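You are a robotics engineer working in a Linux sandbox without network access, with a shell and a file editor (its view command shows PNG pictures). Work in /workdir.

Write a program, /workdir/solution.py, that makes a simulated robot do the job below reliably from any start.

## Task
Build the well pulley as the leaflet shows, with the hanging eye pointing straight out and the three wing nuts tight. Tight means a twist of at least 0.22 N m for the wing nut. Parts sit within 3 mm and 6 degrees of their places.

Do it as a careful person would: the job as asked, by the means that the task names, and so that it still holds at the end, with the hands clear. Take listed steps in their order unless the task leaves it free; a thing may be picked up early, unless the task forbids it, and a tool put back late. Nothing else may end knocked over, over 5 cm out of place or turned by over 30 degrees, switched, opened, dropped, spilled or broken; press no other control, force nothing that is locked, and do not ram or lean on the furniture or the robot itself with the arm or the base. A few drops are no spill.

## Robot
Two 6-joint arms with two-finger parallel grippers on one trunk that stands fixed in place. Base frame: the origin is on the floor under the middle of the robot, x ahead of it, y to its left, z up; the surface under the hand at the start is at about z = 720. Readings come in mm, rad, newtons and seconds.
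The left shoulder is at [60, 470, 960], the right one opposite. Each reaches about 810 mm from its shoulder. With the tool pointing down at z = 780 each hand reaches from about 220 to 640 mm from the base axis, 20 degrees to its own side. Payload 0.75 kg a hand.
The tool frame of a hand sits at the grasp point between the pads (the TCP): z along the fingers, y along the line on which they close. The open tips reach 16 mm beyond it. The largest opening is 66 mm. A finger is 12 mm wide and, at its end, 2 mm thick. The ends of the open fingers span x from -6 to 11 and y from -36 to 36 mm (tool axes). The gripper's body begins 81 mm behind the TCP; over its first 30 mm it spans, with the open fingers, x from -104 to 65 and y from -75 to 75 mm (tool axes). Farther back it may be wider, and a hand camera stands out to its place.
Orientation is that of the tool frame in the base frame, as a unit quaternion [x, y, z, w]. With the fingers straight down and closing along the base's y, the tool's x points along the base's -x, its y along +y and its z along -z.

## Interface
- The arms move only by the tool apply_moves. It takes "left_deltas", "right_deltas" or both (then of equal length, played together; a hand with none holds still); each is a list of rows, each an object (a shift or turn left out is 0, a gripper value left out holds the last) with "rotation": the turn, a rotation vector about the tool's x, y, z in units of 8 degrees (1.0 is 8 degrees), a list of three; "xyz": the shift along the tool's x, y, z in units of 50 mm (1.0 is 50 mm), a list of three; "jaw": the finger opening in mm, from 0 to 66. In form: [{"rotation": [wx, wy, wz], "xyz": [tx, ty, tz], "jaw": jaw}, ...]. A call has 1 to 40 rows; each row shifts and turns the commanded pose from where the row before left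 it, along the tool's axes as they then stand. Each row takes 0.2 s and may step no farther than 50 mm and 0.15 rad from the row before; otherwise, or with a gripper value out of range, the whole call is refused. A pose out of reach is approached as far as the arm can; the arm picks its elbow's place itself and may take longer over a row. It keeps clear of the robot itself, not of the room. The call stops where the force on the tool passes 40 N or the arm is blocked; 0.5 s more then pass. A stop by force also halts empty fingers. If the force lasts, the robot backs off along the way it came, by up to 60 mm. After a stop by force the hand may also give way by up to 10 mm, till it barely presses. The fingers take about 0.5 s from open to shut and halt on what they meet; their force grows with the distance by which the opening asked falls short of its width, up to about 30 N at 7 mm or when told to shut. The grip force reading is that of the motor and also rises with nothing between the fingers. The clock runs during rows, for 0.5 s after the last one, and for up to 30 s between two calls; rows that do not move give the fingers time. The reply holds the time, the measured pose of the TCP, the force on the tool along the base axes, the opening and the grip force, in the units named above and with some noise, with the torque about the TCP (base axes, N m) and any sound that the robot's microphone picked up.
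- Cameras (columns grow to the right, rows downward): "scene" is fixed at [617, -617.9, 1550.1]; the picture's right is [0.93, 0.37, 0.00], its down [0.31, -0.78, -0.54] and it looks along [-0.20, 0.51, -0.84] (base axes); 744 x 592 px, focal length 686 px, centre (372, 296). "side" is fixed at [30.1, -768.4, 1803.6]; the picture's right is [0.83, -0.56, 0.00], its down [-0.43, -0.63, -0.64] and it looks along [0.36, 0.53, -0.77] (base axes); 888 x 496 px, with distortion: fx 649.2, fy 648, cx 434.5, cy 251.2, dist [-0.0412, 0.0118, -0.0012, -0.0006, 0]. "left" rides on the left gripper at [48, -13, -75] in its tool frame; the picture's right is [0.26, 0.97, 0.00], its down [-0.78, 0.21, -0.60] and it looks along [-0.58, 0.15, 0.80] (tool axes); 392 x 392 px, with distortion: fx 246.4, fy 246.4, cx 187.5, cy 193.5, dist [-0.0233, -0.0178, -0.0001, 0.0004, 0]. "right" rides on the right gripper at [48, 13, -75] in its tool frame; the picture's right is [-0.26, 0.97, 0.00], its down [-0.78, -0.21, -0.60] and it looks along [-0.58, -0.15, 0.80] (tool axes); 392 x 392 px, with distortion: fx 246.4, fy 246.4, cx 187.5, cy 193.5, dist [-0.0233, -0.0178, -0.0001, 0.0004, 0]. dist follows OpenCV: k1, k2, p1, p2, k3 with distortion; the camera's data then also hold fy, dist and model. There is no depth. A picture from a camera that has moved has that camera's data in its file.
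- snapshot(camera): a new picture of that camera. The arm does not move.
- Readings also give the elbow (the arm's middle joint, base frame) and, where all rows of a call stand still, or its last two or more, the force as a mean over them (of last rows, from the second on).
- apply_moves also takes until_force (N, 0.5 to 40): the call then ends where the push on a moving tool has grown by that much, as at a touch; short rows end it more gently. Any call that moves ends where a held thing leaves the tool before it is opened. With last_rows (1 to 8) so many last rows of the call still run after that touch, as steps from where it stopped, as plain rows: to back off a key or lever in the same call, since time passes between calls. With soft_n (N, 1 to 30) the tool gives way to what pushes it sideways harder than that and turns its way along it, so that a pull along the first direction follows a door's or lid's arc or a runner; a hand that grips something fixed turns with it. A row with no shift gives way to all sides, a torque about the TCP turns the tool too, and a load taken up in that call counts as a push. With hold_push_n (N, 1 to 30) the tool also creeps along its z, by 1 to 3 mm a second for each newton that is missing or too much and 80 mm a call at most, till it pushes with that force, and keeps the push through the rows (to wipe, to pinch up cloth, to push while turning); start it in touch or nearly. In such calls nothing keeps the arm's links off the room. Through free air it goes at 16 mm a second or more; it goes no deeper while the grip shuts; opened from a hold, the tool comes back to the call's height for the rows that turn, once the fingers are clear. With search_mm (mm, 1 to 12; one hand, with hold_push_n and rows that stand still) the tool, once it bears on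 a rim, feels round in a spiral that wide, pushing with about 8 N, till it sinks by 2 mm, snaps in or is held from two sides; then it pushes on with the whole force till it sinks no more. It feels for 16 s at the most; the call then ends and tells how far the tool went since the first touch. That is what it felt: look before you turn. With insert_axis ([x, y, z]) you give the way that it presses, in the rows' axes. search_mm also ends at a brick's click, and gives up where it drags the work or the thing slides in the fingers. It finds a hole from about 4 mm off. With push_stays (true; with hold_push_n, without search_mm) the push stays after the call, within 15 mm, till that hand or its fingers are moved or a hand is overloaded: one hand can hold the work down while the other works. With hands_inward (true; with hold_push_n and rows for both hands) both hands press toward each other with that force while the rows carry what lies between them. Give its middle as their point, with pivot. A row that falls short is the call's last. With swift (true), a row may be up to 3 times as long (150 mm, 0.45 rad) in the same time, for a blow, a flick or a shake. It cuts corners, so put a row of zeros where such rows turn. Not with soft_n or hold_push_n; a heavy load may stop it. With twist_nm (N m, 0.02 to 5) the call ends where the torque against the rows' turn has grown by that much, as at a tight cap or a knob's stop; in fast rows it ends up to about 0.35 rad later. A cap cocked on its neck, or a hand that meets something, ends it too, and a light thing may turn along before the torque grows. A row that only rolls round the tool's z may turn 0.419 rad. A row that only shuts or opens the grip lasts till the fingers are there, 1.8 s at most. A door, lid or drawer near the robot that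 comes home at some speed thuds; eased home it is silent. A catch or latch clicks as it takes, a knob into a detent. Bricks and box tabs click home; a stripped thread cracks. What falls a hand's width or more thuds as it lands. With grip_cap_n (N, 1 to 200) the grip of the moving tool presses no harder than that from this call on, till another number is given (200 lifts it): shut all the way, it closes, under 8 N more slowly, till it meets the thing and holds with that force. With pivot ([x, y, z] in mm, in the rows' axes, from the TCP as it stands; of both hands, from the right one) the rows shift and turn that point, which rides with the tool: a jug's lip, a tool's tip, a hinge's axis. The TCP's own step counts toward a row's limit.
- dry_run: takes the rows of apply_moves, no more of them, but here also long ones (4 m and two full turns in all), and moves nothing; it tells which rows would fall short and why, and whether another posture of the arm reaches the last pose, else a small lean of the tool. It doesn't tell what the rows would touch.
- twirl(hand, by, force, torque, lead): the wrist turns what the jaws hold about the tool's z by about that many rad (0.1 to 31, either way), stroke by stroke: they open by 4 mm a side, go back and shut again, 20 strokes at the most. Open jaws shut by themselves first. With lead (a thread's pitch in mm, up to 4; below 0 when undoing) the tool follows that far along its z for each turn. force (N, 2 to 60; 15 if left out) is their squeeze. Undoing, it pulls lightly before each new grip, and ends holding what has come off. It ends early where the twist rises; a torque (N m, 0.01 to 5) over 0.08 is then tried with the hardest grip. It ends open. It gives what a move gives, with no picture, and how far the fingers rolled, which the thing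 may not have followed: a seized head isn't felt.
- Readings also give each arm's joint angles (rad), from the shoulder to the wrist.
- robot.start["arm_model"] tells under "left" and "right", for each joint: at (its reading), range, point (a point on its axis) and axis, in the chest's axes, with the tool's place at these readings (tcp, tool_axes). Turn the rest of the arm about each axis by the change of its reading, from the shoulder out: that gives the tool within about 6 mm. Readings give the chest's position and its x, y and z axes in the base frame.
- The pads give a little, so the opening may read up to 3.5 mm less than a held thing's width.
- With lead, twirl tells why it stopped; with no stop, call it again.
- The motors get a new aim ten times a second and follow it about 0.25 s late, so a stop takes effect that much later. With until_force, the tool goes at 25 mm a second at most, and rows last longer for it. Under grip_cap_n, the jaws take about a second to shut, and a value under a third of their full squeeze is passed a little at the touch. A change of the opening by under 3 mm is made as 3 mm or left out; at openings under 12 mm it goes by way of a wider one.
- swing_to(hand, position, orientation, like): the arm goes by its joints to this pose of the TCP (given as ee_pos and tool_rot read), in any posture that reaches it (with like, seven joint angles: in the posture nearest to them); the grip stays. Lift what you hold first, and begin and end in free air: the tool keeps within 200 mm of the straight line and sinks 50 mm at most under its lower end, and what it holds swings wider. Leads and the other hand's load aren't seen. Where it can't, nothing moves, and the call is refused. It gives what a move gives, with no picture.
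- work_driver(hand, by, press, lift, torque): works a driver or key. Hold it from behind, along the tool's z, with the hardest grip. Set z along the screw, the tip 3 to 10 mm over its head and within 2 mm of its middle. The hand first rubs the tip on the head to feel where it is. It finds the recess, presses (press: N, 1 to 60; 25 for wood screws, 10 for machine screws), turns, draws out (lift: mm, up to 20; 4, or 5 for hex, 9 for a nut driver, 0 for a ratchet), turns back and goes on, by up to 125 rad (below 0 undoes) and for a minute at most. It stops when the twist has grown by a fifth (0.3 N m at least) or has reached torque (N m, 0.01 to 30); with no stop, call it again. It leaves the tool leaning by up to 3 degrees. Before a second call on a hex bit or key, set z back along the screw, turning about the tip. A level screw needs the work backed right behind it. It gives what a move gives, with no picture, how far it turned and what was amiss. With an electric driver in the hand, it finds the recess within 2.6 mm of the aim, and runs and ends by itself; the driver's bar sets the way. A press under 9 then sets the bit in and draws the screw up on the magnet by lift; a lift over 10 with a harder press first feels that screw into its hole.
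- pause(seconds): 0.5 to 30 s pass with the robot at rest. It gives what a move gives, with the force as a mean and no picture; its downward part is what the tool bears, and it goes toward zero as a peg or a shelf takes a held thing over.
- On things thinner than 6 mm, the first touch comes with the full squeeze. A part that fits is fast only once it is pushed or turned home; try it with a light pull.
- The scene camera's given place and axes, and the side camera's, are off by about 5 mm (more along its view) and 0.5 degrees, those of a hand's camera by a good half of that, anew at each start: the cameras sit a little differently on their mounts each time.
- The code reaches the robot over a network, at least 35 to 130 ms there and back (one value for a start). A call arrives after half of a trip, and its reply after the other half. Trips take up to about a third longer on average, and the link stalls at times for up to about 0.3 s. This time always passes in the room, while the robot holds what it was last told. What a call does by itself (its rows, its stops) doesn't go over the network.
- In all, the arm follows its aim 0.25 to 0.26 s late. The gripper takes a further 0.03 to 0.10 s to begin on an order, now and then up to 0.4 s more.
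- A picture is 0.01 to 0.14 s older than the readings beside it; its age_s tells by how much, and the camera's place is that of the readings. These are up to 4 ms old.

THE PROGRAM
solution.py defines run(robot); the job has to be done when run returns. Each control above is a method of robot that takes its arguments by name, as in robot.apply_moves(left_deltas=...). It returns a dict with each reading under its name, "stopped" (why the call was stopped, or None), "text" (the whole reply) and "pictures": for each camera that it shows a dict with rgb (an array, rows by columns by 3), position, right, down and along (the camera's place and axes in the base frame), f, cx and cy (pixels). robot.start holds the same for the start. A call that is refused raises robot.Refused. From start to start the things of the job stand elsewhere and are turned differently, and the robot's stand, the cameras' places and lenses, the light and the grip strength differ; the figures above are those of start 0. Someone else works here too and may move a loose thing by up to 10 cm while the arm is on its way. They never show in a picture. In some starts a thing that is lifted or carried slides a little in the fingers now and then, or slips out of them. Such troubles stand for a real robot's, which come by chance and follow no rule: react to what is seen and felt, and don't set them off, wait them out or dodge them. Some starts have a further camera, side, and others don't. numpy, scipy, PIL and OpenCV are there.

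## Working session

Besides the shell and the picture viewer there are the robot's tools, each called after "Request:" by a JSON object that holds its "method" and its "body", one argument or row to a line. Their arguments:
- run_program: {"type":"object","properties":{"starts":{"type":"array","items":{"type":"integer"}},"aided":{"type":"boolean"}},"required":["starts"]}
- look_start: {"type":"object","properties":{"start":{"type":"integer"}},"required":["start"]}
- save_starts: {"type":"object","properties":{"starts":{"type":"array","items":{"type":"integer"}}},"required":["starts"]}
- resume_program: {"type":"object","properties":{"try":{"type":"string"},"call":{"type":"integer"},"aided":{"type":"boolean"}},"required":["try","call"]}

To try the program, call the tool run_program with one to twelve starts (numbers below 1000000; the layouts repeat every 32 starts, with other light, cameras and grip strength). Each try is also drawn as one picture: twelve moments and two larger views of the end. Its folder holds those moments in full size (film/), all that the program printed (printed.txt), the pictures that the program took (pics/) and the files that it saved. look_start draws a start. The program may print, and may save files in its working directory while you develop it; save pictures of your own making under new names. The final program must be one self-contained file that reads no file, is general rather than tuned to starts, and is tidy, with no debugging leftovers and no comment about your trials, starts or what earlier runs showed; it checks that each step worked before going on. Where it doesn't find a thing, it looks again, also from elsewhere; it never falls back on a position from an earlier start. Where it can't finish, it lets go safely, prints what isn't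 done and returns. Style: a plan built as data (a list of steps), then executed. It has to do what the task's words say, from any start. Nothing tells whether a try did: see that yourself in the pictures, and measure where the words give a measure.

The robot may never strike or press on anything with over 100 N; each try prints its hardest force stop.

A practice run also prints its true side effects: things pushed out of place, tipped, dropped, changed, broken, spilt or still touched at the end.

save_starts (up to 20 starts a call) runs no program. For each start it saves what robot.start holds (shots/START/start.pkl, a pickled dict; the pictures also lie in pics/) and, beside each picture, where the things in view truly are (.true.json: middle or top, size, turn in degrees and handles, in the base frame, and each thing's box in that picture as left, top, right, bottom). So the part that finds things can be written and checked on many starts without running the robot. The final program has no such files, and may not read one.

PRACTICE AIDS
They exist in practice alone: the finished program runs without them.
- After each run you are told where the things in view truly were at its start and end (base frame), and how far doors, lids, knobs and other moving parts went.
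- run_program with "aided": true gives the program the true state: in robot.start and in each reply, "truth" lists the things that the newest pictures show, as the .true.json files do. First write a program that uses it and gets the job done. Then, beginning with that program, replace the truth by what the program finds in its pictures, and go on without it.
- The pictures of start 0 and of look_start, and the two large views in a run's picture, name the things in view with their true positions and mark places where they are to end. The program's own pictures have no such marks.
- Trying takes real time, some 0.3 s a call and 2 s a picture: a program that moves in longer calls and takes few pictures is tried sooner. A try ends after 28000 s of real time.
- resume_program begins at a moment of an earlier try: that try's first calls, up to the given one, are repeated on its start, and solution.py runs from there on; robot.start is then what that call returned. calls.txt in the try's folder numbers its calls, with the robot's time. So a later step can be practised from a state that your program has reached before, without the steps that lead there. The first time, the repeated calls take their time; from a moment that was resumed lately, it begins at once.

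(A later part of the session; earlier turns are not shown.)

Request:
{"method": "run_program", "body": {
  "starts": [186,189,190,191,193,194,198,201],
  "aided": true
}}

```text
start 186: the program ran to its end; ended at 2430 s after 1524 calls; force stops 0; side effects: none; picture: runs/031_start186/film.png
truly, at the start (base frame, mm): studded strap middle [454.0, 2.0, 753.0], turned -90.0 degrees; nylon washer middle [410.0, -240.0, 739.0], turned -90.0 degrees; nylon washer middle [410.0, -298.0, 739.0], turned -90.0 degrees; brass bush middle [305.0, -142.0, 733.0], turned -121.0 degrees; pulley wheel middle [418.0, 212.0, 742.0], turned 75.0 degrees; spacer sleeve middle [453.0, -200.0, 747.0], turned 43.0 degrees; hanging eye middle [480.0, -269.0, 745.0], turned -90.0 degrees; drilled strap middle [379.0, 380.0, 739.0], turned 2.0 degrees; wing nut middle [502.0, -192.0, 735.0], turned 105.0 degrees; wing nut middle [540.0, -271.0, 726.0], turned 152.0 degrees; wing nut middle [349.0, -271.0, 735.0], turned -173.0 degrees; rubber work mat middle [454.0, 2.0, 722.0], turned -90.0 degrees; small parts board middle [415.0, -240.0, 732.0], turned -90.0 degrees; blue t-shirt middle [464.0, -606.0, 765.0], its own corners (two of the hem, then the upper outer ends) [[563.0, -650.0, 722.0], [530.0, -631.0, 721.0], [560.0, -566.0, 750.0], [561.0, -581.0, 724.0]], the middle of its top edge [405.0, -584.0, 798.0], 12% lying open; leaflet middle [650.0, 40.0, 853.0], turned -90.0 degrees; wheel board middle [382.0, 310.0, 729.0], turned -88.0 degrees
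truly, at the end (base frame, mm): studded strap middle [397.0, -26.0, 753.0], turned -97.0 degrees; nylon washer middle [397.0, -26.0, 731.0], turned -19.0 degrees; nylon washer middle [397.0, -27.0, 762.0], turned -12.0 degrees; brass bush middle [397.0, -27.0, 746.0], turned -170.0 degrees; pulley wheel middle [398.0, -27.0, 746.0], turned 40.0 degrees; spacer sleeve middle [406.0, 47.0, 747.0], turned -11.0 degrees; hanging eye middle [385.0, -127.0, 747.0], turned -98.0 degrees; drilled strap middle [398.0, -26.0, 766.0], turned 83.0 degrees; wing nut middle [397.0, -26.0, 778.0], turned 81.0 degrees; wing nut middle [406.0, 47.0, 778.0], turned 152.0 degrees; wing nut middle [388.0, -100.0, 778.0], turned 175.0 degrees; wheel board middle [382.0, 310.0, 729.0], turned -88.0 degrees; small parts board middle [412.0, -241.0, 732.0], turned -90.0 degrees; blue t-shirt middle [464.0, -606.0, 765.0], its own corners (two of the hem, then the upper outer ends) [[563.0, -650.0, 722.0], [530.0, -631.0, 721.0], [560.0, -566.0, 750.0], [561.0, -581.0, 724.0]], the middle of its top edge [405.0, -584.0, 798.0], 12% lying open; low wooden stool middle [613.0, 650.0, 790.0], turned -93.0 degrees
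calls 1524 cpu 152 [] {75.0: [0.62, 1.18], -75.0: [0.39, 1.19], 0: [0.23, 0.4]}

start 189: the program ran to its end; ended at 2584 s after 1662 calls; force stops 0; side effects: none; picture: runs/031_start189/film.png
truly, at the start (base frame, mm): studded strap middle [465.0, -75.0, 753.0], turned -90.0 degrees; nylon washer middle [410.0, -340.0, 739.0], turned -90.0 degrees; nylon washer middle [410.0, -398.0, 739.0], turned -90.0 degrees; brass bush middle [286.0, -293.0, 728.0], turned -95.0 degrees; pulley wheel middle [420.0, 191.0, 742.0], turned 85.0 degrees; spacer sleeve middle [455.0, -295.0, 747.0], turned -57.0 degrees; hanging eye middle [480.0, -369.0, 745.0], turned -90.0 degrees; drilled strap middle [401.0, 292.0, 739.0], turned 2.0 degrees; wing nut middle [496.0, -233.0, 726.0], turned -149.0 degrees; wing nut middle [354.0, -368.0, 735.0], turned 43.0 degrees; wing nut middle [544.0, -424.0, 726.0], turned 121.0 degrees; small parts board middle [415.0, -340.0, 732.0], turned -90.0 degrees; rubber work mat middle [465.0, -75.0, 722.0], turned -90.0 degrees; wheel board middle [403.0, 221.0, 729.0], turned -88.0 degrees; blue t-shirt middle [464.0, -706.0, 765.0], its own corners (two of the hem, then the upper outer ends) [[563.0, -750.0, 722.0], [530.0, -731.0, 721.0], [560.0, -666.0, 750.0], [561.0, -681.0, 724.0]], the middle of its top edge [405.0, -684.0, 798.0], 12% lying open; leaflet middle [650.0, -60.0, 853.0], turned -90.0 degrees
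truly, at the end (base frame, mm): studded strap middle [406.0, -93.0, 753.0], turned -97.0 degrees; nylon washer middle [406.0, -94.0, 762.0], turned -119.0 degrees; nylon washer middle [406.0, -94.0, 731.0], turned -132.0 degrees; brass bush middle [406.0, -94.0, 746.0], turned 18.0 degrees; pulley wheel middle [406.0, -94.0, 746.0], turned -5.0 degrees; spacer sleeve middle [414.0, -20.0, 747.0], turned -110.0 degrees; hanging eye middle [395.0, -195.0, 747.0], turned -95.0 degrees; drilled strap middle [406.0, -94.0, 766.0], turned 83.0 degrees; wing nut middle [406.0, -93.0, 778.0], turned 177.0 degrees; wing nut middle [397.0, -167.0, 778.0], turned -82.0 degrees; wing nut middle [414.0, -20.0, 778.0], turned 64.0 degrees; small parts board middle [412.0, -341.0, 732.0], turned -90.0 degrees; wheel board middle [403.0, 221.0, 729.0], turned -88.0 degrees; low wooden stool middle [613.0, 550.0, 790.0], turned -93.0 degrees; blue t-shirt middle [464.0, -706.0, 765.0], its own corners (two of the hem, then the upper outer ends) [[563.0, -750.0, 722.0], [530.0, -731.0, 721.0], [560.0, -666.0, 750.0], [561.0, -681.0, 724.0]], the middle of its top edge [405.0, -684.0, 798.0], 12% lying open
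calls 1662 cpu 128 ["1388:the fingers shut to 11.4 mm on the nut's hub", "1481:the fingers shut to 0.0 mm on the nut's hub"] {75.0: [1.16], -75.0: [0.22, 1.34], 0: [0.05, 0.06, 0.2, 0.42]}

start 190: the program ran to its end; ended at 2284 s after 1410 calls; force stops 0; side effects: none; picture: runs/031_start190/film.png
truly, at the start (base frame, mm): studded strap middle [465.0, -75.0, 753.0], turned -90.0 degrees; nylon washer middle [410.0, -340.0, 739.0], turned -90.0 degrees; nylon washer middle [410.0, -398.0, 739.0], turned -90.0 degrees; brass bush middle [370.0, -242.0, 733.0], turned 57.0 degrees; pulley wheel middle [418.0, 174.0, 742.0], turned -96.0 degrees; spacer sleeve middle [484.0, -227.0, 730.0], turned -179.0 degrees; hanging eye middle [480.0, -369.0, 745.0], turned -90.0 degrees; drilled strap middle [429.0, 289.0, 739.0], turned -6.0 degrees; wing nut middle [522.0, -269.0, 730.0], turned -70.0 degrees; wing nut middle [343.0, -340.0, 739.0], turned -90.0 degrees; wing nut middle [468.0, -451.0, 726.0], turned 51.0 degrees; rubber work mat middle [465.0, -75.0, 722.0], turned -90.0 degrees; small parts board middle [415.0, -340.0, 732.0], turned -90.0 degrees; leaflet middle [650.0, -60.0, 853.0], turned -90.0 degrees; wheel board middle [422.0, 219.0, 729.0], turned -96.0 degrees
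truly, at the end (base frame, mm): studded strap middle [401.0, -100.0, 753.0], turned -93.0 degrees; nylon washer middle [401.0, -100.0, 731.0], turned 28.0 degrees; nylon washer middle [401.0, -100.0, 762.0], turned 27.0 degrees; brass bush middle [401.0, -100.0, 746.0], turned 40.0 degrees; pulley wheel middle [401.0, -100.0, 746.0], turned -80.0 degrees; spacer sleeve middle [405.0, -26.0, 747.0], turned -107.0 degrees; hanging eye middle [396.0, -202.0, 747.0], turned -93.0 degrees; drilled strap middle [401.0, -101.0, 766.0], turned 87.0 degrees; wing nut middle [401.0, -100.0, 778.0], turned 123.0 degrees; wing nut middle [397.0, -174.0, 778.0], turned -119.0 degrees; wing nut middle [405.0, -26.0, 778.0], turned -146.0 degrees; small parts board middle [411.0, -344.0, 732.0], turned -91.0 degrees; wheel board middle [421.0, 220.0, 729.0], turned -96.0 degrees; low wooden stool middle [615.0, 586.0, 790.0], turned -99.0 degrees; blue t-shirt middle [463.0, -706.0, 765.0], its own corners (two of the hem, then the upper outer ends) [[563.0, -750.0, 722.0], [530.0, -731.0, 721.0], [560.0, -666.0, 750.0], [560.0, -681.0, 724.0]], the middle of its top edge [405.0, -684.0, 798.0], 12% lying open
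calls 1410 cpu 119 ['1174:the left hand did not get there: stopped in row 1 (left hand): the hel'] {75.0: [0.9, 1.17], -75.0: [0.27, 0.6, 1.6], 0: [0.4]}

start 191: the program ran to its end; ended at 2574 s after 1642 calls; force stops 0; side effects: none; picture: runs/031_start191/film.png
truly, at the start (base frame, mm): studded strap middle [446.0, -89.0, 753.0], turned -85.0 degrees; nylon washer middle [410.0, -343.0, 739.0], turned -89.0 degrees; nylon washer middle [411.0, -401.0, 739.0], turned -89.0 degrees; brass bush middle [328.0, -297.0, 742.0], turned -157.0 degrees; pulley wheel middle [418.0, 162.0, 742.0], turned -95.0 degrees; spacer sleeve middle [396.0, -286.0, 747.0], turned 48.0 degrees; hanging eye middle [480.0, -371.0, 745.0], turned -88.0 degrees; drilled strap middle [428.0, 277.0, 739.0], turned -5.0 degrees; wing nut middle [293.0, -418.0, 726.0], turned -88.0 degrees; wing nut middle [343.0, -345.0, 739.0], turned -89.0 degrees; wing nut middle [544.0, -406.0, 726.0], turned -27.0 degrees; small parts board middle [415.0, -343.0, 732.0], turned -89.0 degrees; rubber work mat middle [446.0, -89.0, 722.0], turned -85.0 degrees; wheel board middle [422.0, 207.0, 729.0], turned -95.0 degrees; leaflet middle [650.0, -60.0, 853.0], turned -90.0 degrees; blue t-shirt middle [463.0, -706.0, 765.0], its own corners (two of the hem, then the upper outer ends) [[563.0, -750.0, 722.0], [530.0, -731.0, 721.0], [560.0, -666.0, 750.0], [560.0, -681.0, 724.0]], the middle of its top edge [405.0, -684.0, 798.0], 12% lying open
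truly, at the end (base frame, mm): studded strap middle [397.0, -61.0, 753.0], turned -97.0 degrees; nylon washer middle [397.0, -61.0, 762.0], turned -10.0 degrees; nylon washer middle [397.0, -61.0, 731.0], turned -154.0 degrees; brass bush middle [398.0, -61.0, 746.0], turned -125.0 degrees; pulley wheel middle [398.0, -61.0, 746.0], turned -21.0 degrees; spacer sleeve middle [406.0, 13.0, 747.0], turned 84.0 degrees; hanging eye middle [385.0, -162.0, 747.0], turned -97.0 degrees; drilled strap middle [397.0, -60.0, 766.0], turned 83.0 degrees; wing nut middle [406.0, 13.0, 778.0], turned 107.0 degrees; wing nut middle [388.0, -134.0, 778.0], turned 54.0 degrees; wing nut middle [397.0, -61.0, 778.0], turned -175.0 degrees; small parts board middle [414.0, -341.0, 732.0], turned -89.0 degrees; wheel board middle [421.0, 208.0, 729.0], turned -96.0 degrees; low wooden stool middle [613.0, 550.0, 790.0], turned -93.0 degrees; blue t-shirt middle [463.0, -706.0, 765.0], its own corners (two of the hem, then the upper outer ends) [[563.0, -750.0, 722.0], [530.0, -731.0, 721.0], [560.0, -666.0, 750.0], [560.0, -681.0, 724.0]], the middle of its top edge [405.0, -684.0, 798.0], 12% lying open
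calls 1642 cpu 133 ['206:the left hand did not get there: stopped in row 10 (left hand): the he'] {75.0: [1.11, 1.19], -75.0: [0.33, 1.43], 0: [0.06, 0.05, 0.4]}

start 193: the program ran to its end; ended at 3391 s after 2059 calls; force stops 0; side effects: none; picture: runs/031_start193/film.png
truly, at the start (base frame, mm): studded strap middle [439.0, -83.0, 753.0], turned -100.0 degrees; nylon washer middle [410.0, -340.0, 739.0], turned -90.0 degrees; nylon washer middle [410.0, -398.0, 739.0], turned -90.0 degrees; brass bush middle [295.0, -377.0, 728.0], turned 105.0 degrees; pulley wheel middle [421.0, 166.0, 742.0], turned -90.0 degrees; spacer sleeve middle [439.0, -283.0, 747.0], turned -172.0 degrees; hanging eye middle [518.0, -406.0, 736.0], turned 156.0 degrees; drilled strap middle [422.0, 281.0, 739.0], turned 0.0 degrees; wing nut middle [331.0, -275.0, 735.0], turned -73.0 degrees; wing nut middle [329.0, -451.0, 726.0], turned -20.0 degrees; wing nut middle [498.0, -331.0, 735.0], turned 159.0 degrees; rubber work mat middle [439.0, -83.0, 722.0], turned -100.0 degrees; small parts board middle [415.0, -340.0, 732.0], turned -90.0 degrees; wheel board middle [422.0, 211.0, 729.0], turned -90.0 degrees; leaflet middle [650.0, -60.0, 853.0], turned -90.0 degrees
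truly, at the end (base frame, mm): studded strap middle [400.0, -77.0, 753.0], turned -86.0 degrees; nylon washer middle [400.0, -77.0, 731.0], turned -49.0 degrees; nylon washer middle [400.0, -77.0, 762.0], turned 10.0 degrees; brass bush middle [400.0, -77.0, 746.0], turned -78.0 degrees; pulley wheel middle [400.0, -77.0, 746.0], turned -161.0 degrees; spacer sleeve middle [394.0, -3.0, 747.0], turned -85.0 degrees; hanging eye middle [407.0, -179.0, 747.0], turned -85.0 degrees; drilled strap middle [400.0, -77.0, 766.0], turned 94.0 degrees; wing nut middle [405.0, -151.0, 778.0], turned -41.0 degrees; wing nut middle [400.0, -77.0, 778.0], turned -87.0 degrees; wing nut middle [395.0, -3.0, 778.0], turned -137.0 degrees; small parts board middle [414.0, -340.0, 732.0], turned -89.0 degrees; wheel board middle [422.0, 211.0, 729.0], turned -90.0 degrees; low wooden stool middle [613.0, 550.0, 790.0], turned -93.0 degrees; blue t-shirt middle [464.0, -706.0, 765.0], its own corners (two of the hem, then the upper outer ends) [[563.0, -750.0, 722.0], [530.0, -731.0, 721.0], [560.0, -666.0, 750.0], [561.0, -681.0, 724.0]], the middle of its top edge [405.0, -684.0, 798.0], 12% lying open
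calls 2059 cpu 214 ['693:the drilled strap does not go on to its stud', '849:the right hand did not get there: stopped in row 3 (right hand): the h', '910:the fingers met something on their way to the nut', '1196:the fingers shut to 0.0 mm on the nut', '1230:no grip takes the nut to its stud'] {75.0: [1.06, 1.26], -75.0: [0.33, 1.19], 0: [0.28, 0.41]}

start 194: the program ran to its end; ended at 2727 s after 1692 calls; force stops 0; side effects: none; picture: runs/031_start194/film.png
truly, at the start (base frame, mm): studded strap middle [565.0, -25.0, 753.0], turned -90.0 degrees; nylon washer middle [510.0, -290.0, 739.0], turned -90.0 degrees; nylon washer middle [510.0, -348.0, 739.0], turned -90.0 degrees; brass bush middle [635.0, -219.0, 728.0], turned -91.0 degrees; pulley wheel middle [536.0, 215.0, 742.0], turned -161.0 degrees; spacer sleeve middle [638.0, -265.0, 728.0], turned -93.0 degrees; hanging eye middle [594.0, -400.0, 733.0], turned 176.0 degrees; drilled strap middle [493.0, 327.0, 739.0], turned 10.0 degrees; wing nut middle [407.0, -227.0, 730.0], turned -85.0 degrees; wing nut middle [609.0, -320.0, 735.0], turned -105.0 degrees; wing nut middle [489.0, -401.0, 726.0], turned -17.0 degrees; rubber work mat middle [565.0, -25.0, 722.0], turned -90.0 degrees; wheel board middle [505.0, 258.0, 729.0], turned -80.0 degrees; small parts board middle [515.0, -290.0, 732.0], turned -90.0 degrees; leaflet middle [750.0, -10.0, 853.0], turned -90.0 degrees; blue t-shirt middle [563.0, -656.0, 765.0], its own corners (two of the hem, then the upper outer ends) [[663.0, -700.0, 722.0], [630.0, -681.0, 721.0], [660.0, -616.0, 750.0], [660.0, -631.0, 724.0]], the middle of its top edge [505.0, -634.0, 798.0], 12% lying open
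truly, at the end (base frame, mm): studded strap middle [514.0, -34.0, 753.0], turned -99.0 degrees; nylon washer middle [514.0, -33.0, 731.0], turned -38.0 degrees; nylon washer middle [515.0, -34.0, 762.0], turned -43.0 degrees; pulley wheel middle [515.0, -34.0, 746.0], turned -147.0 degrees; spacer sleeve middle [525.0, 40.0, 747.0], turned 7.0 degrees; hanging eye middle [499.0, -135.0, 747.0], turned -99.0 degrees; drilled strap middle [515.0, -33.0, 766.0], turned -98.0 degrees; wing nut middle [525.0, 40.0, 778.0], turned 60.0 degrees; wing nut middle [503.0, -107.0, 778.0], turned -98.0 degrees; wing nut middle [514.0, -34.0, 778.0], turned -44.0 degrees; small parts board middle [514.0, -290.0, 732.0], turned -90.0 degrees; wheel board middle [502.0, 258.0, 729.0], turned -81.0 degrees; blue t-shirt middle [563.0, -656.0, 765.0], its own corners (two of the hem, then the upper outer ends) [[663.0, -700.0, 722.0], [630.0, -681.0, 721.0], [660.0, -616.0, 750.0], [660.0, -631.0, 724.0]], the middle of its top edge [505.0, -634.0, 798.0], 12% lying open
calls 1692 cpu 128 ['972:no grip takes the nut to its stud', "1599:the fingers shut to 11.0 mm on the nut's hub"] {75.0: [1.04, 1.69], -75.0: [0.12, 0.2, 0.33, 1.17], 0: [0.03, 0.21, 0.39]}

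start 198: the program ran to its end; ended at 2002 s after 1261 calls; force stops 0; side effects: none; picture: runs/031_start198/film.png
truly, at the start (base frame, mm): studded strap middle [441.0, -82.0, 753.0], turned -90.0 degrees; nylon washer middle [392.0, -344.0, 739.0], turned -87.0 degrees; nylon washer middle [395.0, -402.0, 739.0], turned -87.0 degrees; brass bush middle [529.0, -293.0, 733.0], turned -158.0 degrees; pulley wheel middle [422.0, 135.0, 742.0], turned 76.0 degrees; spacer sleeve middle [344.0, -236.0, 728.0], turned -177.0 degrees; hanging eye middle [498.0, -430.0, 733.0], turned 29.0 degrees; drilled strap middle [429.0, 288.0, 739.0], turned -5.0 degrees; wing nut middle [303.0, -250.0, 728.0], turned -84.0 degrees; wing nut middle [325.0, -348.0, 739.0], turned -87.0 degrees; wing nut middle [328.0, -406.0, 739.0], turned -87.0 degrees; rubber work mat middle [441.0, -82.0, 722.0], turned -90.0 degrees; small parts board middle [397.0, -344.0, 732.0], turned -87.0 degrees; wheel board middle [423.0, 217.0, 729.0], turned -95.0 degrees; blue t-shirt middle [463.0, -706.0, 765.0], its own corners (two of the hem, then the upper outer ends) [[563.0, -750.0, 722.0], [530.0, -731.0, 721.0], [560.0, -666.0, 750.0], [560.0, -681.0, 724.0]], the middle of its top edge [405.0, -684.0, 798.0], 12% lying open; leaflet middle [650.0, -60.0, 853.0], turned -90.0 degrees
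truly, at the end (base frame, mm): studded strap middle [382.0, -77.0, 753.0], turned -102.0 degrees; nylon washer middle [382.0, -78.0, 731.0], turned 20.0 degrees; nylon washer middle [382.0, -77.0, 762.0], turned -29.0 degrees; brass bush middle [382.0, -77.0, 746.0], turned -15.0 degrees; pulley wheel middle [382.0, -77.0, 746.0], turned 106.0 degrees; spacer sleeve middle [396.0, -5.0, 747.0], turned 104.0 degrees; hanging eye middle [362.0, -178.0, 747.0], turned -101.0 degrees; drilled strap middle [383.0, -77.0, 766.0], turned 79.0 degrees; wing nut middle [397.0, -5.0, 778.0], turned -139.0 degrees; wing nut middle [367.0, -150.0, 778.0], turned -176.0 degrees; wing nut middle [382.0, -77.0, 778.0], turned -167.0 degrees; small parts board middle [398.0, -345.0, 732.0], turned -87.0 degrees; wheel board middle [423.0, 217.0, 729.0], turned -95.0 degrees; low wooden stool middle [613.0, 550.0, 790.0], turned -93.0 degrees; blue t-shirt middle [463.0, -706.0, 765.0], its own corners (two of the hem, then the upper outer ends) [[563.0, -750.0, 722.0], [530.0, -731.0, 721.0], [560.0, -666.0, 750.0], [560.0, -681.0, 724.0]], the middle of its top edge [405.0, -684.0, 798.0], 12% lying open
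calls 1261 cpu 111 [] {75.0: [0.72, 1.16], -75.0: [0.33, 1.26], 0: [0.06, 0.21, 0.41]}

start 201: the program ran to its end; ended at 2508 s after 1605 calls; force stops 0; side effects: none; picture: runs/031_start201/film.png
truly, at the start (base frame, mm): studded strap middle [515.0, 25.0, 753.0], turned -90.0 degrees; nylon washer middle [460.0, -240.0, 739.0], turned -90.0 degrees; nylon washer middle [460.0, -298.0, 739.0], turned -90.0 degrees; brass bush middle [375.0, -186.0, 742.0], turned -34.0 degrees; pulley wheel middle [462.0, 273.0, 742.0], turned -94.0 degrees; spacer sleeve middle [499.0, -141.0, 738.0], turned 59.0 degrees; hanging eye middle [530.0, -269.0, 745.0], turned -90.0 degrees; drilled strap middle [471.0, 387.0, 739.0], turned -4.0 degrees; wing nut middle [583.0, -179.0, 726.0], turned 85.0 degrees; wing nut middle [393.0, -240.0, 739.0], turned -90.0 degrees; wing nut middle [393.0, -298.0, 739.0], turned -90.0 degrees; small parts board middle [465.0, -240.0, 732.0], turned -90.0 degrees; rubber work mat middle [515.0, 25.0, 722.0], turned -90.0 degrees; wheel board middle [466.0, 318.0, 729.0], turned -94.0 degrees; leaflet middle [700.0, 40.0, 853.0], turned -90.0 degrees
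truly, at the end (base frame, mm): studded strap middle [461.0, 39.0, 753.0], turned -102.0 degrees; nylon washer middle [460.0, 39.0, 731.0], turned -41.0 degrees; brass bush middle [461.0, 39.0, 746.0], turned 13.0 degrees; pulley wheel middle [461.0, 38.0, 746.0], turned 152.0 degrees; spacer sleeve middle [476.0, 111.0, 747.0], turned 17.0 degrees; hanging eye middle [441.0, -61.0, 747.0], turned -99.0 degrees; drilled strap middle [461.0, 40.0, 766.0], turned -102.0 degrees; wing nut middle [476.0, 111.0, 778.0], turned 57.0 degrees; wing nut middle [461.0, 39.0, 778.0], turned 3.0 degrees; wing nut middle [445.0, -33.0, 778.0], turned 126.0 degrees; wheel board middle [466.0, 318.0, 729.0], turned -94.0 degrees; small parts board middle [463.0, -241.0, 732.0], turned -90.0 degrees; blue t-shirt middle [513.0, -606.0, 765.0], its own corners (two of the hem, then the upper outer ends) [[613.0, -650.0, 722.0], [580.0, -631.0, 721.0], [610.0, -566.0, 750.0], [610.0, -581.0, 724.0]], the middle of its top edge [455.0, -584.0, 798.0], 12% lying open
calls 1605 cpu 110 ['546:the sleeve does not go on to its stud'] {75.0: [0.99, 1.24], -75.0: [0.29, 1.31], 0: [0.22, 0.4]}
```

```bash
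cd /workdir/runs; for d in 031_*; do echo == $d; grep -E "TROUBLE|Not done|twist of|SOUND" $d/log.txt | cut -c1-170; grep -E "Done: (see that the eye|check the)" $d/log.txt; done
```

```text
== 031_start186
[1261|269] The nut has taken a twist of 1.18 N m. t2027 cpu142 wall3337
[1377|284] The nut has taken a twist of 1.19 N m. t2178 cpu146 wall4267
[1511|302] The nut has taken a twist of 0.40 N m. t2378 cpu151 wall5272
[1145|254] Done: see that the eye still points straight out. t1875 cpu138 wall2429
[1522|305] Done: check the pulley. t2421 cpu152 wall5348
== 031_start189
[1176|245] The nut has taken a twist of 1.16 N m. t1836 cpu108 wall2897
[1282|260] The nut has taken a twist of 1.34 N m. t1980 cpu112 wall3648
[1388|276] TROUBLE  the fingers shut to 11.4 mm on the nut's hub t2148 cpu116 wall4417
[1481|289] TROUBLE  the fingers shut to 0.0 mm on the nut's hub t2298 cpu120 wall4934
[1651|314] The nut has taken a twist of 0.42 N m. t2537 cpu126 wall6144
[1103|235] Done: see that the eye still points straight out. t1734 cpu105 wall2378
[1661|317] Done: check the pulley. t2576 cpu128 wall6237
== 031_start190
[1119|237] The nut has taken a twist of 1.17 N m. t1822 cpu107 wall3070
[1174|245] TROUBLE  the left hand did not get there: stopped in row 1 (left hand): the held thing left the tool; the commanded pose is now the measured one t1914 cpu109 w
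[1310|267] The nut has taken a twist of 1.60 N m. t2105 cpu115 wall4583
[1399|277] The nut has taken a twist of 0.40 N m. t2238 cpu117 wall5271
[1012|222] Done: see that the eye still points straight out. t1687 cpu103 wall2287
[1409|280] Done: check the pulley. t2276 cpu118 wall5336
== 031_start191
[206|51] TROUBLE  the left hand did not get there: stopped in row 10 (left hand): the held thing left the tool; the commanded pose is now the measured one t375 cpu47 wall
[1358|270] The nut has taken a twist of 1.19 N m. t2120 cpu122 wall3781
[1464|285] The nut has taken a twist of 1.43 N m. t2271 cpu125 wall4692
[1628|308] The nut has taken a twist of 0.40 N m. t2513 cpu131 wall6014
[1239|255] Done: see that the eye still points straight out. t1964 cpu117 wall2778
[1640|311] Done: check the pulley. t2564 cpu132 wall6117
== 031_start193
[693|130] TROUBLE  the drilled strap does not go on to its stud t945 cpu69 wall1529
[849|164] TROUBLE  the right hand did not get there: stopped in row 3 (right hand): the held thing left the tool; the commanded pose is now the measured one t1216 cpu86 w
[910|177] TROUBLE  the fingers met something on their way to the nut t1339 cpu95 wall1931
[1196|233] TROUBLE  the fingers shut to 0.0 mm on the nut t1811 cpu120 wall2516
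[1230|245] TROUBLE  no grip takes the nut to its stud t1902 cpu131 wall2597
[1794|377] The nut has taken a twist of 1.26 N m. t2959 cpu203 wall4651
[1897|392] The nut has taken a twist of 1.19 N m. t3112 cpu207 wall5550
[2046|410] The nut has taken a twist of 0.41 N m. t3334 cpu212 wall6651
[1678|362] Done: see that the eye still points straight out. t2805 cpu199 wall3662
[2057|413] Done: check the pulley. t3380 cpu214 wall6733
== 031_start194
[972|206] TROUBLE  no grip takes the nut to its stud t1609 cpu99 wall1929
[1300|259] The nut has taken a twist of 1.69 N m. t2113 cpu113 wall3228
[1469|284] The nut has taken a twist of 1.17 N m. t2334 cpu119 wall4699
[1599|302] TROUBLE  the fingers shut to 11.0 mm on the nut's hub t2525 cpu123 wall5737
[1677|314] The nut has taken a twist of 0.39 N m. t2660 cpu127 wall6210
[1176|244] Done: see that the eye still points straight out. t1949 cpu109 wall2358
[1690|317] Done: check the pulley. t2716 cpu128 wall6292
== 031_start198
[984|218] The nut has taken a twist of 1.16 N m. t1580 cpu100 wall2694
[1091|233] The nut has taken a twist of 1.26 N m. t1730 cpu104 wall3607
[1248|256] The nut has taken a twist of 0.41 N m. t1951 cpu110 wall4734
[888|203] Done: see that the eye still points straight out. t1453 cpu95 wall1922
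[1259|259] Done: check the pulley. t1992 cpu111 wall4831
== 031_start201
[546|105] TROUBLE  the sleeve does not go on to its stud t777 cpu54 wall1143
[1361|264] The nut has taken a twist of 1.24 N m. t2105 cpu100 wall3808
[1477|279] The nut has taken a twist of 1.31 N m. t2278 cpu105 wall4902
[1593|294] The nut has taken a twist of 0.40 N m. t2455 cpu109 wall5874
[1238|249] Done: see that the eye still points straight out. t1935 cpu96 wall2695
[1604|297] Done: check the pulley. t2498 cpu110 wall5979
```

```bash
cd /workdir/dev; python3 q50.py 31 186 189 190 191 193 194 198 201; cd ../runs; for s in 189 194 190; do echo == $s; sed -n '/see that the eye still/,$p' 031_start$s/log.txt | grep -v "lowered left -\?0\.[0-6]" | cut -c1-330; done
```

```text
== 189
[1103|235] Done: see that the eye still points straight out. t1734 cpu105 wall2378
[1103|235]  recover
[1108|237]  measure False [-0.5 -0.2 43.1] y138 t0.0 s0.53 TRUE[ 401 -167  778] y47 t0
[1108|237]  recover
[1128|240]  steady left w43.7 lean 50 [-81.8   0.2  40.7] F [-2.7  2.3  0.8] studded strap [401 -92 752] y-91 t0 s0.64 TRUE[403 -93 753] y-91 t0
[1175|244]   nut [-0.7 -0.3 43.2] y14 t0.3 s0.75 TRUE[ 400 -167  778] y-78 t0  base y-92
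[1176|245]  measure True [-0.4 -0.  43.3] y15 t0.1 s0.72 TRUE[ 400 -167  778] y-78 t0
[1176|245]   wrench 75.0 right tilt 0 -166/-0.05/9/14 -166/0.01/0/14 -158/0.13/-2/14 -150/0.19/2/14 -142/0.22/1/14 -135/0.33/2/14 -127/0.36/2/14 -118/0.37/-0/15 -111/0.40/1/15 -103/0.34/3/15 -95/0.45/2/15 -87/0.52/5/15 -79/0.65/6/15 -72/0.64/9/15 -64/0.58/9/15 -55/0.58/5/15 -49/0.99/6/16 -47/1.02/5/16 -45/1.13/5/16 -44/1.01/7/16
[1176|245] The nut has taken a twist of 1.16 N m. t1836 cpu108 wall2897
[1176|245] Done: tighten the nut over the eye. t1836 cpu108 wall2897
[1176|245]  recover
[1183|247]  measure False [ 0.4 -0.  43.3] y-32 t0.0 s0.71 TRUE[406 -19 778] y-125 t0
[1183|247]  recover
[1205|250]  steady right w43.8 lean 47 [80.9  0.8 41.2] F [ 2.2 -0.7 -0.5] studded strap [401 -92 752] y-92 t0 s0.65 TRUE[403 -93 753] y-92 t0
[1248|254]   nut [ 0.5 -0.1 43.3] y-148 t0.1 s0.68 TRUE[406 -18 778] y126 t1  base y-92
[1249|255]  measure True [ 0.1  0.  43.3] y-148 t0.1 s0.71 TRUE[406 -18 778] y126 t1
[1249|255]   wrench -75.0 left tilt 6 95/-0.00/4/14 95/0.00/0/14 87/0.02/-3/14 78/0.05/1/14 70/0.09/0/14 61/0.06/1/14 52/0.13/-0/14 44/0.11/1/14 35/0.09/6/14 27/0.10/1/14 19/0.16/0/14 11/0.15/-1/14 3/0.19/3/14 -5/0.25/-0/14 -13/0.22/-0/14 -20/0.26/1/14 -28/0.19/-3/14 -28/0.22/-6/14 studded strap [401 -92 752] y-92 t0 s0.74 TRUE[
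[1281|259]   nut [ 0.2 -0.1 43.4] y160 t0.3 s0.74 TRUE[410 -17 778] y65 t0  base y-94
[1282|260]  measure True [ 0.1 -0.  43.4] y160 t0.1 s0.73 TRUE[410 -17 778] y65 t0
[1282|260]   wrench -75.0 left tilt 6 -20/-0.01/0/14 -20/-0.01/-5/14 -27/0.23/-3/14 -36/0.24/-3/14 -45/0.27/-3/14 -53/0.23/-6/15 -62/0.34/-1/15 -70/0.29/1/15 -78/0.33/2/15 -87/0.32/2/15 -95/0.33/0/15 -101/0.89/-0/15 -105/1.22/-2/16 -105/1.44/-6/16 -103/0.56/-2/16 studded strap [402 -91 752] y-94 t0 s0.82 TRUE[405 -91 753] y-95 t
[1282|260] The nut has taken a twist of 1.34 N m. t1980 cpu112 wall3648
[1282|260] Done: tighten the nut over the sleeve. t1980 cpu112 wall3648
[1282|260]  recover
[1290|262]  measure False [-0.1  0.  43.5] y52 t0.1 s0.75 TRUE[405 -91 778] y-42 t0
[1290|262]  recover
[1312|265]  steady left w43.7 lean 50 [-82.4  -1.2  40.3] F [ 1.5 -2.9 -0.7] studded strap [403 -91 752] y-94 t0 s0.71 TRUE[404 -91 753] y-94 t0
[1342|269]   nut [-0.2 -0.1 43.5] y-0 t0.1 s0.63 TRUE[402 -91 778] y-95 t0  base y-94
[1343|270]  measure True [-0.1 -0.1 43.5] y-0 t0.0 s0.65 TRUE[402 -91 778] y-95 t0
[1343|270]   wrench 0 right tilt 1 108/-0.05/-3/14 107/-0.02/-0/14 114/0.05/-6/14 120/0.03/-0/14 126/0.06/-1/14 131/0.04/-2/14 138/0.04/-2/14 143/0.09/-2/14 149/0.02/-3/14 155/0.04/2/14 161/0.05/-7/14 164/0.06/4/14 164/0.03/-0/14 studded strap [400 -90 752] y-94 t0 s0.69 TRUE[402 -91 753] y-94 t0
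[1343|270]  recover
[1366|273]  steady right w43.7 lean 47 [82.5  0.4 41. ] F [-1.  -0.7 -0.9] studded strap [400 -90 752] y-94 t0 s0.64 TRUE[402 -91 753] y-94 t0
[1388|276]   wrench 0 left tilt 19 -46/0.03/3/11 studded strap [399 -90 752] y-94 t0 s0.64 TRUE[404 -92 753] y-95 t0
[1388|276] TROUBLE  the fingers shut to 11.4 mm on the nut's hub t2148 cpu116 wall4417
[1388|276]  recover
[1398|278]  recover
[1402|280]  measure False [ 0.  -0.3 43.3] y1 t0.1 s0.61 TRUE[404 -91 778] y-94 t0
[1402|280]  recover
[1422|283]  steady left w43.7 lean 50 [-81.3   0.5  41.7] F [-2.1  0.2  0.4] studded strap [402 -91 752] y-94 t0 s0.71 TRUE[404 -91 753] y-95 t0
[1422|283]  recover
[1445|286]  steady right w43.8 lean 47 [80.4  0.7 41.7] F [ 0.8 -0.5 -0.2] studded strap [402 -90 752] y-95 t0 s0.70 TRUE[404 -91 753] y-95 t0
[1481|289]   wrench 0 left tilt 20 -46/0.01/-1/0 studded strap [402 -91 752] y-95 t0 s0.32 TRUE[406 -93 753] y-96 t0
[1481|289] TROUBLE  the fingers shut to 0.0 mm on the nut's hub t2298 cpu120 wall4934
[1481|289]  recover
[1491|291]  recover
[1495|293]  measure False [ 0.1 -0.1 43.2] y4 t0.0 s0.68 TRUE[406 -93 778] y-91 t0
[1495|293]  recover
[1519|296]  steady left w43.7 lean 50 [-81.1   0.3  40.8] F [ 0.9 -1.7  0.2] studded strap [404 -92 752] y-96 t0 s0.70 TRUE[406 -93 753] y-96 t1
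[1519|296]  recover
[1541|299]  steady right w43.7 lean 47 [81.7 -1.  41.7] F [ 0.4  0.2 -0.2] studded strap [404 -91 752] y-96 t0 s0.71 TRUE[406 -93 753] y-97 t0
[1579|303]   nut [ 0.  -0.2 43. ] y-42 t0.1 s0.79 TRUE[405 -93 778] y-139 t0  base y-96
[1580|304]  measure True [-0.1 -0.1 43. ] y-42 t0.1 s0.87 TRUE[405 -93 778] y-139 t0
[1580|304]   wrench 0 left tilt 19 -44/0.02/0/15 -45/0.03/1/15 -52/0.04/-2/14 -60/0.03/-2/14 -68/0.02/-2/14 -76/0.01/0/14 -84/0.05/-0/14 -92/0.02/0/14 -99/-0.01/0/14 -107/0.04/6/14 -108/0.07/-8/11 -108/-0.01/2/11 studded strap [403 -93 752] y-96 t0 s0.71 TRUE[405 -93 753] y-97 t0
[1621|308]   nut [-0.2 -0.2 42.6] y-84 t0.2 s0.83 TRUE[406 -93 778] y180 t0  base y-96
[1622|309]  measure True [ 0.  -0.1 43. ] y-84 t0.2 s0.84 TRUE[406 -93 778] y180 t0
[1622|309]   wrench 0 left tilt 20 -90/-0.01/-0/15 -90/-0.03/4/15 -98/0.00/-4/15 -107/0.03/-4/15 -114/0.07/6/15 -121/0.12/3/15 -127/0.18/1/15 -132/0.20/1/15 -135/0.29/3/15 -137/0.24/3/15 -139/0.32/3/15 -141/0.31/1/15 -143/0.31/5/15 -145/0.25/1/14 -149/0.08/4/13 -155/0.10/4/11 -160/0.21/5/12 -162/0.17/6/12 -161/0.03/5/12 studded 
[1650|313]   nut [-0.   0.1 43.2] y-87 t0.0 s0.83 TRUE[406 -93 778] y177 t0  base y-96
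[1651|314]  measure True [-0.1  0.2 43.3] y-87 t0.1 s0.84 TRUE[406 -93 778] y177 t0
[1651|314]   wrench 0 left tilt 21 48/-0.05/4/14 48/-0.12/-6/14 40/0.18/-5/14 36/0.19/-2/14 33/0.29/-7/14 31/0.33/-6/14 29/0.35/-6/14 27/0.39/-4/14 25/0.44/-8/14 26/0.21/4/14 studded strap [404 -93 752] y-96 t0 s0.70 TRUE[406 -93 753] y-97 t0
[1651|314] The nut has taken a twist of 0.42 N m. t2537 cpu126 wall6144
[1651|314] Done: tighten the nut over the wheel. t2537 cpu126 wall6144
[1651|314]  recover
[1661|317] Done: check the pulley. t2576 cpu128 wall6237
[1661|317]  recover
== 194
[1176|244] Done: see that the eye still points straight out. t1949 cpu109 wall2358
[1176|244]  recover
[1180|246]  measure False [-0.5 -0.4 43.6] y-14 t0.1 s0.74 TRUE[ 507 -111  778] y68 t0
[1180|246]  recover
[1214|249]  steady left w43.8 lean 47 [-81.5  -0.1  41. ] F [ 6.3 -1.5  0.5] studded strap [515 -36 752] y-98 t0 s0.70 TRUE[516 -38 753] y-97 t0
[1266|253]   nut [-0.8 -0.4 43.7] y-148 t0.1 s0.67 TRUE[ 506 -110  778] y-65 t0  base y-97
[1267|254]  measure True [-0.1  0.  43.6] y-148 t0.0 s0.53 TRUE[ 506 -110  778] y-65 t0
[1267|254]   wrench 75.0 right tilt 1 -12/-0.03/2/14 -12/-0.03/-2/14 -5/0.08/2/14 3/0.13/4/14 11/0.18/4/14 19/0.26/0/14 27/0.32/1/14 35/0.28/3/14 43/0.38/2/15 50/0.43/-6/15 58/0.52/-4/15 66/0.50/9/15 74/0.60/3/15 81/0.67/4/15 89/0.72/5/15 96/0.82/6/15 102/0.83/5/15 107/0.89/6/15 111/0.92/4/15 116/0.88/6/15 120/0.94/5/15 124/0.96
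[1299|258]   nut [-0.2  0.1 43.7] y-169 t0.2 s0.44 TRUE[ 505 -109  778] y-99 t0  base y-98
[1300|259]  measure True [-0.5 -0.1 43.8] y-180 t0.1 s0.81 TRUE[ 505 -110  778] y-99 t0
[1300|259]   wrench 75.0 right tilt 1 -59/-0.06/4/14 -58/-0.02/-1/14 -51/0.18/0/14 -43/0.30/-4/14 -37/0.59/6/15 -29/0.72/2/16 -22/0.88/5/16 -17/0.61/2/15 -9/0.63/4/15 -1/0.72/3/16 3/1.54/10/17 4/1.81/5/18 2/0.75/-2/17 studded strap [514 -34 752] y-98 t0 s0.86 TRUE[516 -36 753] y-99 t0
[1300|259] The nut has taken a twist of 1.69 N m. t2113 cpu113 wall3228
[1300|259] Done: tighten the nut over the eye. t2113 cpu113 wall3228
[1300|259]  recover
[1307|261]  measure False [ 0.5 -0.3 43.5] y-35 t0.0 s0.73 TRUE[527  37 778] y-133 t0
[1307|261]  recover
[1329|264]  steady right w43.8 lean 50 [81.9 -0.4 41.1] F [ 1.9  0.4 -0.5] studded strap [514 -34 752] y-99 t0 s0.64 TRUE[515 -36 753] y-99 t0
[1364|268]   nut [ 0.7 -0.  43.3] y-84 t0.2 s0.61 TRUE[527  36 778] y177 t0  base y-99
[1365|269]  measure True [ 0.4 -0.1 43.4] y-85 t0.1 s0.63 TRUE[527  36 778] y177 t0
[1365|269]   wrench -75.0 left tilt 14 77/-0.01/1/14 77/-0.00/-3/14 68/0.06/-2/14 58/0.03/-5/14 50/0.07/1/14 40/0.05/1/14 31/0.08/0/14 22/0.09/-1/14 13/0.11/1/14 12/0.12/-0/14 12/-0.01/-5/14 studded strap [513 -35 752] y-99 t0 s0.81 TRUE[515 -37 753] y-99 t0
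[1398|273]   nut [ 0.4 -0.1 43.4] y-132 t0.3 s0.57 TRUE[525  37 778] y128 t0  base y-99
[1399|274]  measure True [ 0.2  0.  43.6] y-131 t0.1 s0.55 TRUE[525  37 778] y128 t0
[1399|274]   wrench -75.0 left tilt 14 27/-0.05/6/14 27/-0.08/-5/14 18/0.07/-6/14 9/0.10/-6/14 -1/0.07/-7/14 -10/0.11/-5/14 -19/0.14/-3/14 -27/0.19/-2/14 -36/0.19/-3/14 -37/0.18/-3/14 -37/0.11/-6/14 studded strap [512 -34 752] y-99 t0 s0.86 TRUE[514 -36 753] y-99 t0
[1434|278]   nut [ 0.3 -0.1 43.6] y178 t0.3 s0.65 TRUE[526  38 778] y79 t0  base y-99
[1435|279]  measure True [ 0.2  0.1 43.5] y178 t0.0 s0.66 TRUE[526  38 778] y79 t0
[1435|279]   wrench -75.0 left tilt 14 161/-0.03/-0/14 161/-0.03/-0/14 152/0.16/-0/14 142/0.28/0/14 133/0.28/0/14 124/0.31/1/14 114/0.31/1/14 106/0.30/4/14 97/0.34/1/14 90/0.33/2/14 90/0.14/1/14 studded strap [512 -34 752] y-99 t0 s0.74 TRUE[514 -36 753] y-99 t0
[1468|283]   nut [ 0.3  0.1 43.7] y158 t0.3 s0.85 TRUE[526  37 778] y59 t0  base y-99
[1469|284]  measure True [ 0.1  0.1 43.7] y158 t0.0 s0.83 TRUE[526  37 778] y59 t0
[1469|284]   wrench -75.0 left tilt 13 -70/-0.11/9/15 -70/-0.02/-3/15 -78/0.21/-2/14 -88/0.29/-2/15 -96/0.34/-5/15 -106/0.40/3/15 -115/0.39/0/15 -122/0.95/1/16 -125/1.13/2/16 -126/1.20/1/16 -125/0.45/0/16 studded strap [513 -34 752] y-99 t0 s0.83 TRUE[515 -36 753] y-99 t0
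[1469|284] The nut has taken a twist of 1.17 N m. t2334 cpu119 wall4699
[1469|284] Done: tighten the nut over the sleeve. t2334 cpu119 wall4699
[1469|284]  recover
[1477|286]  measure False [-0.3  0.1 43.5] y12 t0.1 s0.83 TRUE[515 -36 778] y93 t0
[1477|286]  recover
[1502|289]  steady left w43.8 lean 47 [-81.5  -0.9  40. ] F [ 0.8  0.  -0.9] studded strap [513 -34 752] y-99 t0 s0.70 TRUE[514 -35 753] y-99 t0
[1540|293]   nut [-0.2  0.  43.4] y-58 t0.3 s0.72 TRUE[512 -36 778] y23 t0  base y-99
[1541|294]  measure True [-0.1  0.1 43.5] y-58 t0.0 s0.68 TRUE[512 -36 778] y23 t0
[1541|294]   wrench 0 right tilt 13 -35/-0.00/1/14 -35/-0.08/-4/14 -28/0.01/-3/14 -20/0.00/-7/14 -12/-0.01/-8/14 -4/-0.02/7/14 4/-0.02/1/14 12/0.01/0/14 20/-0.02/1/14 27/-0.02/-1/14 34/0.00/-1/14 41/-0.02/0/14 48/0.00/4/14 49/0.05/-1/14 49/-0.03/-0/14 studded strap [511 -34 752] y-99 t0 s0.68 TRUE[512 -36 753] y-99 t0
[1580|298]   nut [-0.  -0.1 43.7] y-113 t0.4 s0.71 TRUE[512 -36 778] y-32 t0  base y-99
[1581|299]  measure True [-0.  -0.1 43.7] y-112 t0.0 s0.71 TRUE[512 -36 778] y-32 t0
[1581|299]   wrench 0 right tilt 12 -145/0.01/4/14 -145/0.01/2/14 -138/0.05/-2/14 -131/0.04/-6/14 -124/0.01/-0/14 -116/0.01/4/14 -108/0.02/4/14 -101/0.05/1/14 -95/0.09/3/14 -89/0.08/1/14 -84/0.20/1/14 -80/0.18/1/14 -76/0.23/0/14 -73/0.25/1/14 -71/0.23/5/14 -68/0.25/1/15 -66/0.28/1/15 -64/0.20/2/15 -62/0.20/1/15 -62/0.03/3/15 stu
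[1599|302]   wrench 0 right tilt 12 89/-0.06/-2/11 studded strap [511 -34 752] y-99 t0 s0.79 TRUE[515 -34 753] y-99 t0
[1599|302] TROUBLE  the fingers shut to 11.0 mm on the nut's hub t2525 cpu123 wall5737
[1599|302]  recover
[1609|304]  recover
[1614|306]  measure False [ 0.3  0.  43.4] y-112 t0.2 s0.84 TRUE[515 -34 778] y-31 t0
[1614|306]  recover
[1645|309]  steady left w43.8 lean 47 [-82.8  -0.2  38.9] F [ 4.5 -1.9 -0.2] studded strap [514 -32 752] y-99 t0 s0.72 TRUE[515 -33 753] y-98 t0
[1676|313]   nut [ 0.3 -0.1 43.4] y-126 t0.0 s0.58 TRUE[514 -34 778] y-44 t0  base y-99
[1677|314]  measure True [ 0.1  0.1 43.4] y-126 t0.1 s0.55 TRUE[514 -34 778] y-44 t0
[1677|314]   wrench 0 right tilt 13 89/-0.02/4/15 89/0.00/-2/15 96/0.16/-3/15 100/0.30/-3/15 102/0.22/-7/15 105/0.31/-5/15 106/0.32/-7/15 108/0.31/-0/15 110/0.31/0/15 111/0.37/-4/15 113/0.39/-1/15 113/0.08/-4/14 studded strap [512 -31 752] y-99 t0 s0.40 TRUE[514 -34 753] y-99 t0
[1677|314] The nut has taken a twist of 0.39 N m. t2660 cpu127 wall6210
[1677|314] Done: tighten the nut over the wheel. t2660 cpu127 wall6210
[1677|314]  recover
[1690|317] Done: check the pulley. t2716 cpu128 wall6292
[1690|317]  recover
== 190
[1012|222] Done: see that the eye still points straight out. t1687 cpu103 wall2287
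[1012|222]  recover
[1017|224]  measure False [-0.7 -0.  43.3] y117 t0.1 s0.76 TRUE[ 403 -177  778] y26 t0
[1017|224]  recover
[1037|227]  steady left w43.7 lean 50 [-82.1  -0.4  40.2] F [-3.5  1.   0.6] studded strap [ 404 -101  752] y-91 t0 s0.61 TRUE[ 403 -103  753] y-90 t0
[1090|231]   nut [-0.7 -0.2 43.2] y-17 t0.2 s0.88 TRUE[ 401 -177  778] y-108 t0  base y-91
[1091|232]  measure True [-0.4 -0.2 43.2] y-16 t0.1 s0.88 TRUE[ 401 -177  778] y-108 t0
[1091|232]   wrench 75.0 right tilt 0 -148/-0.06/6/14 -148/-0.07/-3/14 -141/0.11/-5/14 -133/0.10/5/14 -125/0.28/3/14 -118/0.30/4/14 -109/0.22/4/14 -102/0.27/3/15 -93/0.33/2/15 -86/0.51/-1/15 -78/0.49/4/15 -71/0.59/4/15 -63/0.60/4/15 -55/0.69/4/15 -47/0.71/6/15 -40/0.76/4/15 -34/0.79/4/15 -27/0.83/1/15 -23/0.83/3/15 -18/0.94/4/15
[1118|236]   nut [-0.7 -0.2 43.4] y-26 t0.2 s0.85 TRUE[ 402 -176  778] y-118 t0  base y-91
[1119|237]  measure True [-0.5 -0.2 43.3] y-26 t0.0 s0.82 TRUE[ 402 -176  778] y-118 t0
[1119|237]   wrench 75.0 right tilt 0 -14/-0.05/3/14 -14/-0.05/-0/14 -8/0.27/-5/14 0/0.26/2/14 8/0.34/4/15 14/0.90/4/16 17/1.22/7/16 19/1.13/6/16 18/0.28/-1/15 studded strap [ 404 -100  752] y-91 t0 s0.83 TRUE[ 404 -102  753] y-91 t0
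[1119|237] The nut has taken a twist of 1.17 N m. t1822 cpu107 wall3070
[1119|237] Done: tighten the nut over the eye. t1822 cpu107 wall3070
[1119|237]  recover
[1126|239]  measure False [ 0.3 -0.1 43.7] y-72 t0.1 s0.64 TRUE[405 -28 778] y17 t0
[1126|239]  recover
[1145|242]  steady right w43.7 lean 47 [82.4 -0.4 41.2] F [ 0.  -0.3 -2.4] studded strap [ 404 -100  752] y-91 t0 s0.77 TRUE[ 403 -102  753] y-92 t0
[1174|245]   wrench -75.0 left tilt 7 53/-0.02/-0/14 53/-0.04/-0/14 45/0.06/0/14 36/0.06/-0/14 28/0.08/0/14 20/0.14/-0/14 11/0.12/8/14 2/0.14/5/14 -6/0.16/-1/14 -7/0.15/-5/14 -6/0.04/-0/0 studded strap [ 404 -101  752] y-92 t0 s0.58 TRUE[ 402 -102  753] y-92 t0
[1174|245] TROUBLE  the left hand did not get there: stopped in row 1 (left hand): the held thing left the tool; the commanded pose is now the measured one t1914 cpu109 wall3500
[1174|245]  recover
[1184|247]  recover
[1188|249]  measure False [ 0.7  0.1 43.6] y-121 t0.1 s0.85 TRUE[404 -28 778] y-32 t0
[1188|249]  recover
[1209|252]  steady right w43.7 lean 47 [82.9 -0.2 41. ] F [-2.3  1.6 -2.6] studded strap [ 403 -100  752] y-92 t0 s0.76 TRUE[ 402 -102  753] y-92 t0
[1243|256]   nut [ 0.9 -0.  43.5] y-179 t0.1 s0.43 TRUE[404 -28 778] y-89 t0  base y-91
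[1244|257]  measure True [-0.1 -0.  46. ] y-179 t0.1 s0.45 TRUE[404 -28 778] y-89 t0
[1244|257]   wrench -75.0 left tilt 7 5/-0.03/-1/14 4/-0.03/1/14 -4/0.15/0/14 -12/0.17/-0/14 -21/0.15/0/14 -29/0.16/-2/14 -38/0.22/1/14 -46/0.22/2/14 -54/0.22/2/14 -63/0.28/1/14 -67/0.28/2/14 -67/0.05/0/14 studded strap [ 403 -100  752] y-91 t0 s0.64 TRUE[ 401 -102  753] y-92 t0
[1282|261]   nut [ 0.   0.  45.8] y116 t0.1 s0.39 TRUE[402 -26 778] y-145 t0  base y-92
[1283|262]  measure True [ 0.2  0.4 45.6] y127 t0.1 s0.62 TRUE[402 -26 778] y-145 t0
[1283|262]   wrench -75.0 left tilt 7 -52/-0.07/2/14 -52/-0.02/-1/14 -60/0.20/-3/14 -68/0.25/-0/14 -77/0.32/-6/14 -85/0.30/-6/14 -94/0.34/4/15 -103/0.36/1/15 -111/0.39/1/15 -119/0.43/-0/15 -127/0.41/0/15 -134/0.80/-1/16 -133/0.32/3/15 studded strap [401 -99 752] y-92 t0 s0.92 TRUE[ 400 -100  753] y-92 t0
[1309|266]   nut [ 0.2  0.5 45.5] y127 t0.2 s0.46 TRUE[405 -25 778] y-146 t0  base y-93
[1310|267]  measure True [ 0.3 -0.2 45.4] y127 t0.0 s0.46 TRUE[405 -25 778] y-146 t0
[1310|267]   wrench -75.0 left tilt 7 72/-0.03/-0/14 72/-0.06/0/14 64/0.20/1/14 56/0.27/-0/14 49/0.58/0/15 44/1.53/0/16 43/1.69/-0/16 44/0.59/-0/16 studded strap [402 -97 752] y-93 t0 s0.74 TRUE[401 -99 753] y-93 t0
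[1310|267] The nut has taken a twist of 1.60 N m. t2105 cpu115 wall4583
[1310|267] Done: tighten the nut over the sleeve. t2105 cpu115 wall4583
[1310|267]  recover
[1318|269]  measure False [ 0.4 -0.1 43.4] y-27 t0.1 s0.79 TRUE[401 -99 778] y-120 t0
[1318|269]  recover
[1343|272]  steady left w43.7 lean 50 [-81.4  -0.6  40. ] F [-6.3  4.7  0.2] studded strap [402 -97 752] y-93 t0 s0.74 TRUE[400 -99 753] y-93 t0
[1398|276]   nut [ 0.3 -0.1 43.3] y-144 t0.1 s0.66 TRUE[ 401 -100  778] y122 t0  base y-93
[1399|277]  measure True [ 0.1 -0.1 43.3] y-144 t0.0 s0.61 TRUE[ 401 -100  778] y122 t0
[1399|277]   wrench 0 right tilt 0 5/-0.03/4/14 5/0.02/-3/14 11/0.05/-1/14 17/0.04/0/14 23/0.08/2/14 28/0.07/-5/14 34/0.03/-7/14 40/0.04/-4/14 46/0.08/-2/14 52/0.11/-3/14 57/0.09/1/14 62/0.07/-6/14 67/0.07/-7/14 73/0.08/-5/14 79/0.04/-3/14 85/0.06/-1/14 90/0.07/-0/14 96/0.03/-4/14 102/0.11/-6/14 107/0.17/-3/14 111/0.19/-4/14 114
[1399|277] The nut has taken a twist of 0.40 N m. t2238 cpu117 wall5271
[1399|277] Done: tighten the nut over the wheel. t2238 cpu117 wall5271
[1399|277]  recover
[1409|280] Done: check the pulley. t2276 cpu118 wall5336
[1409|280]  recover
```

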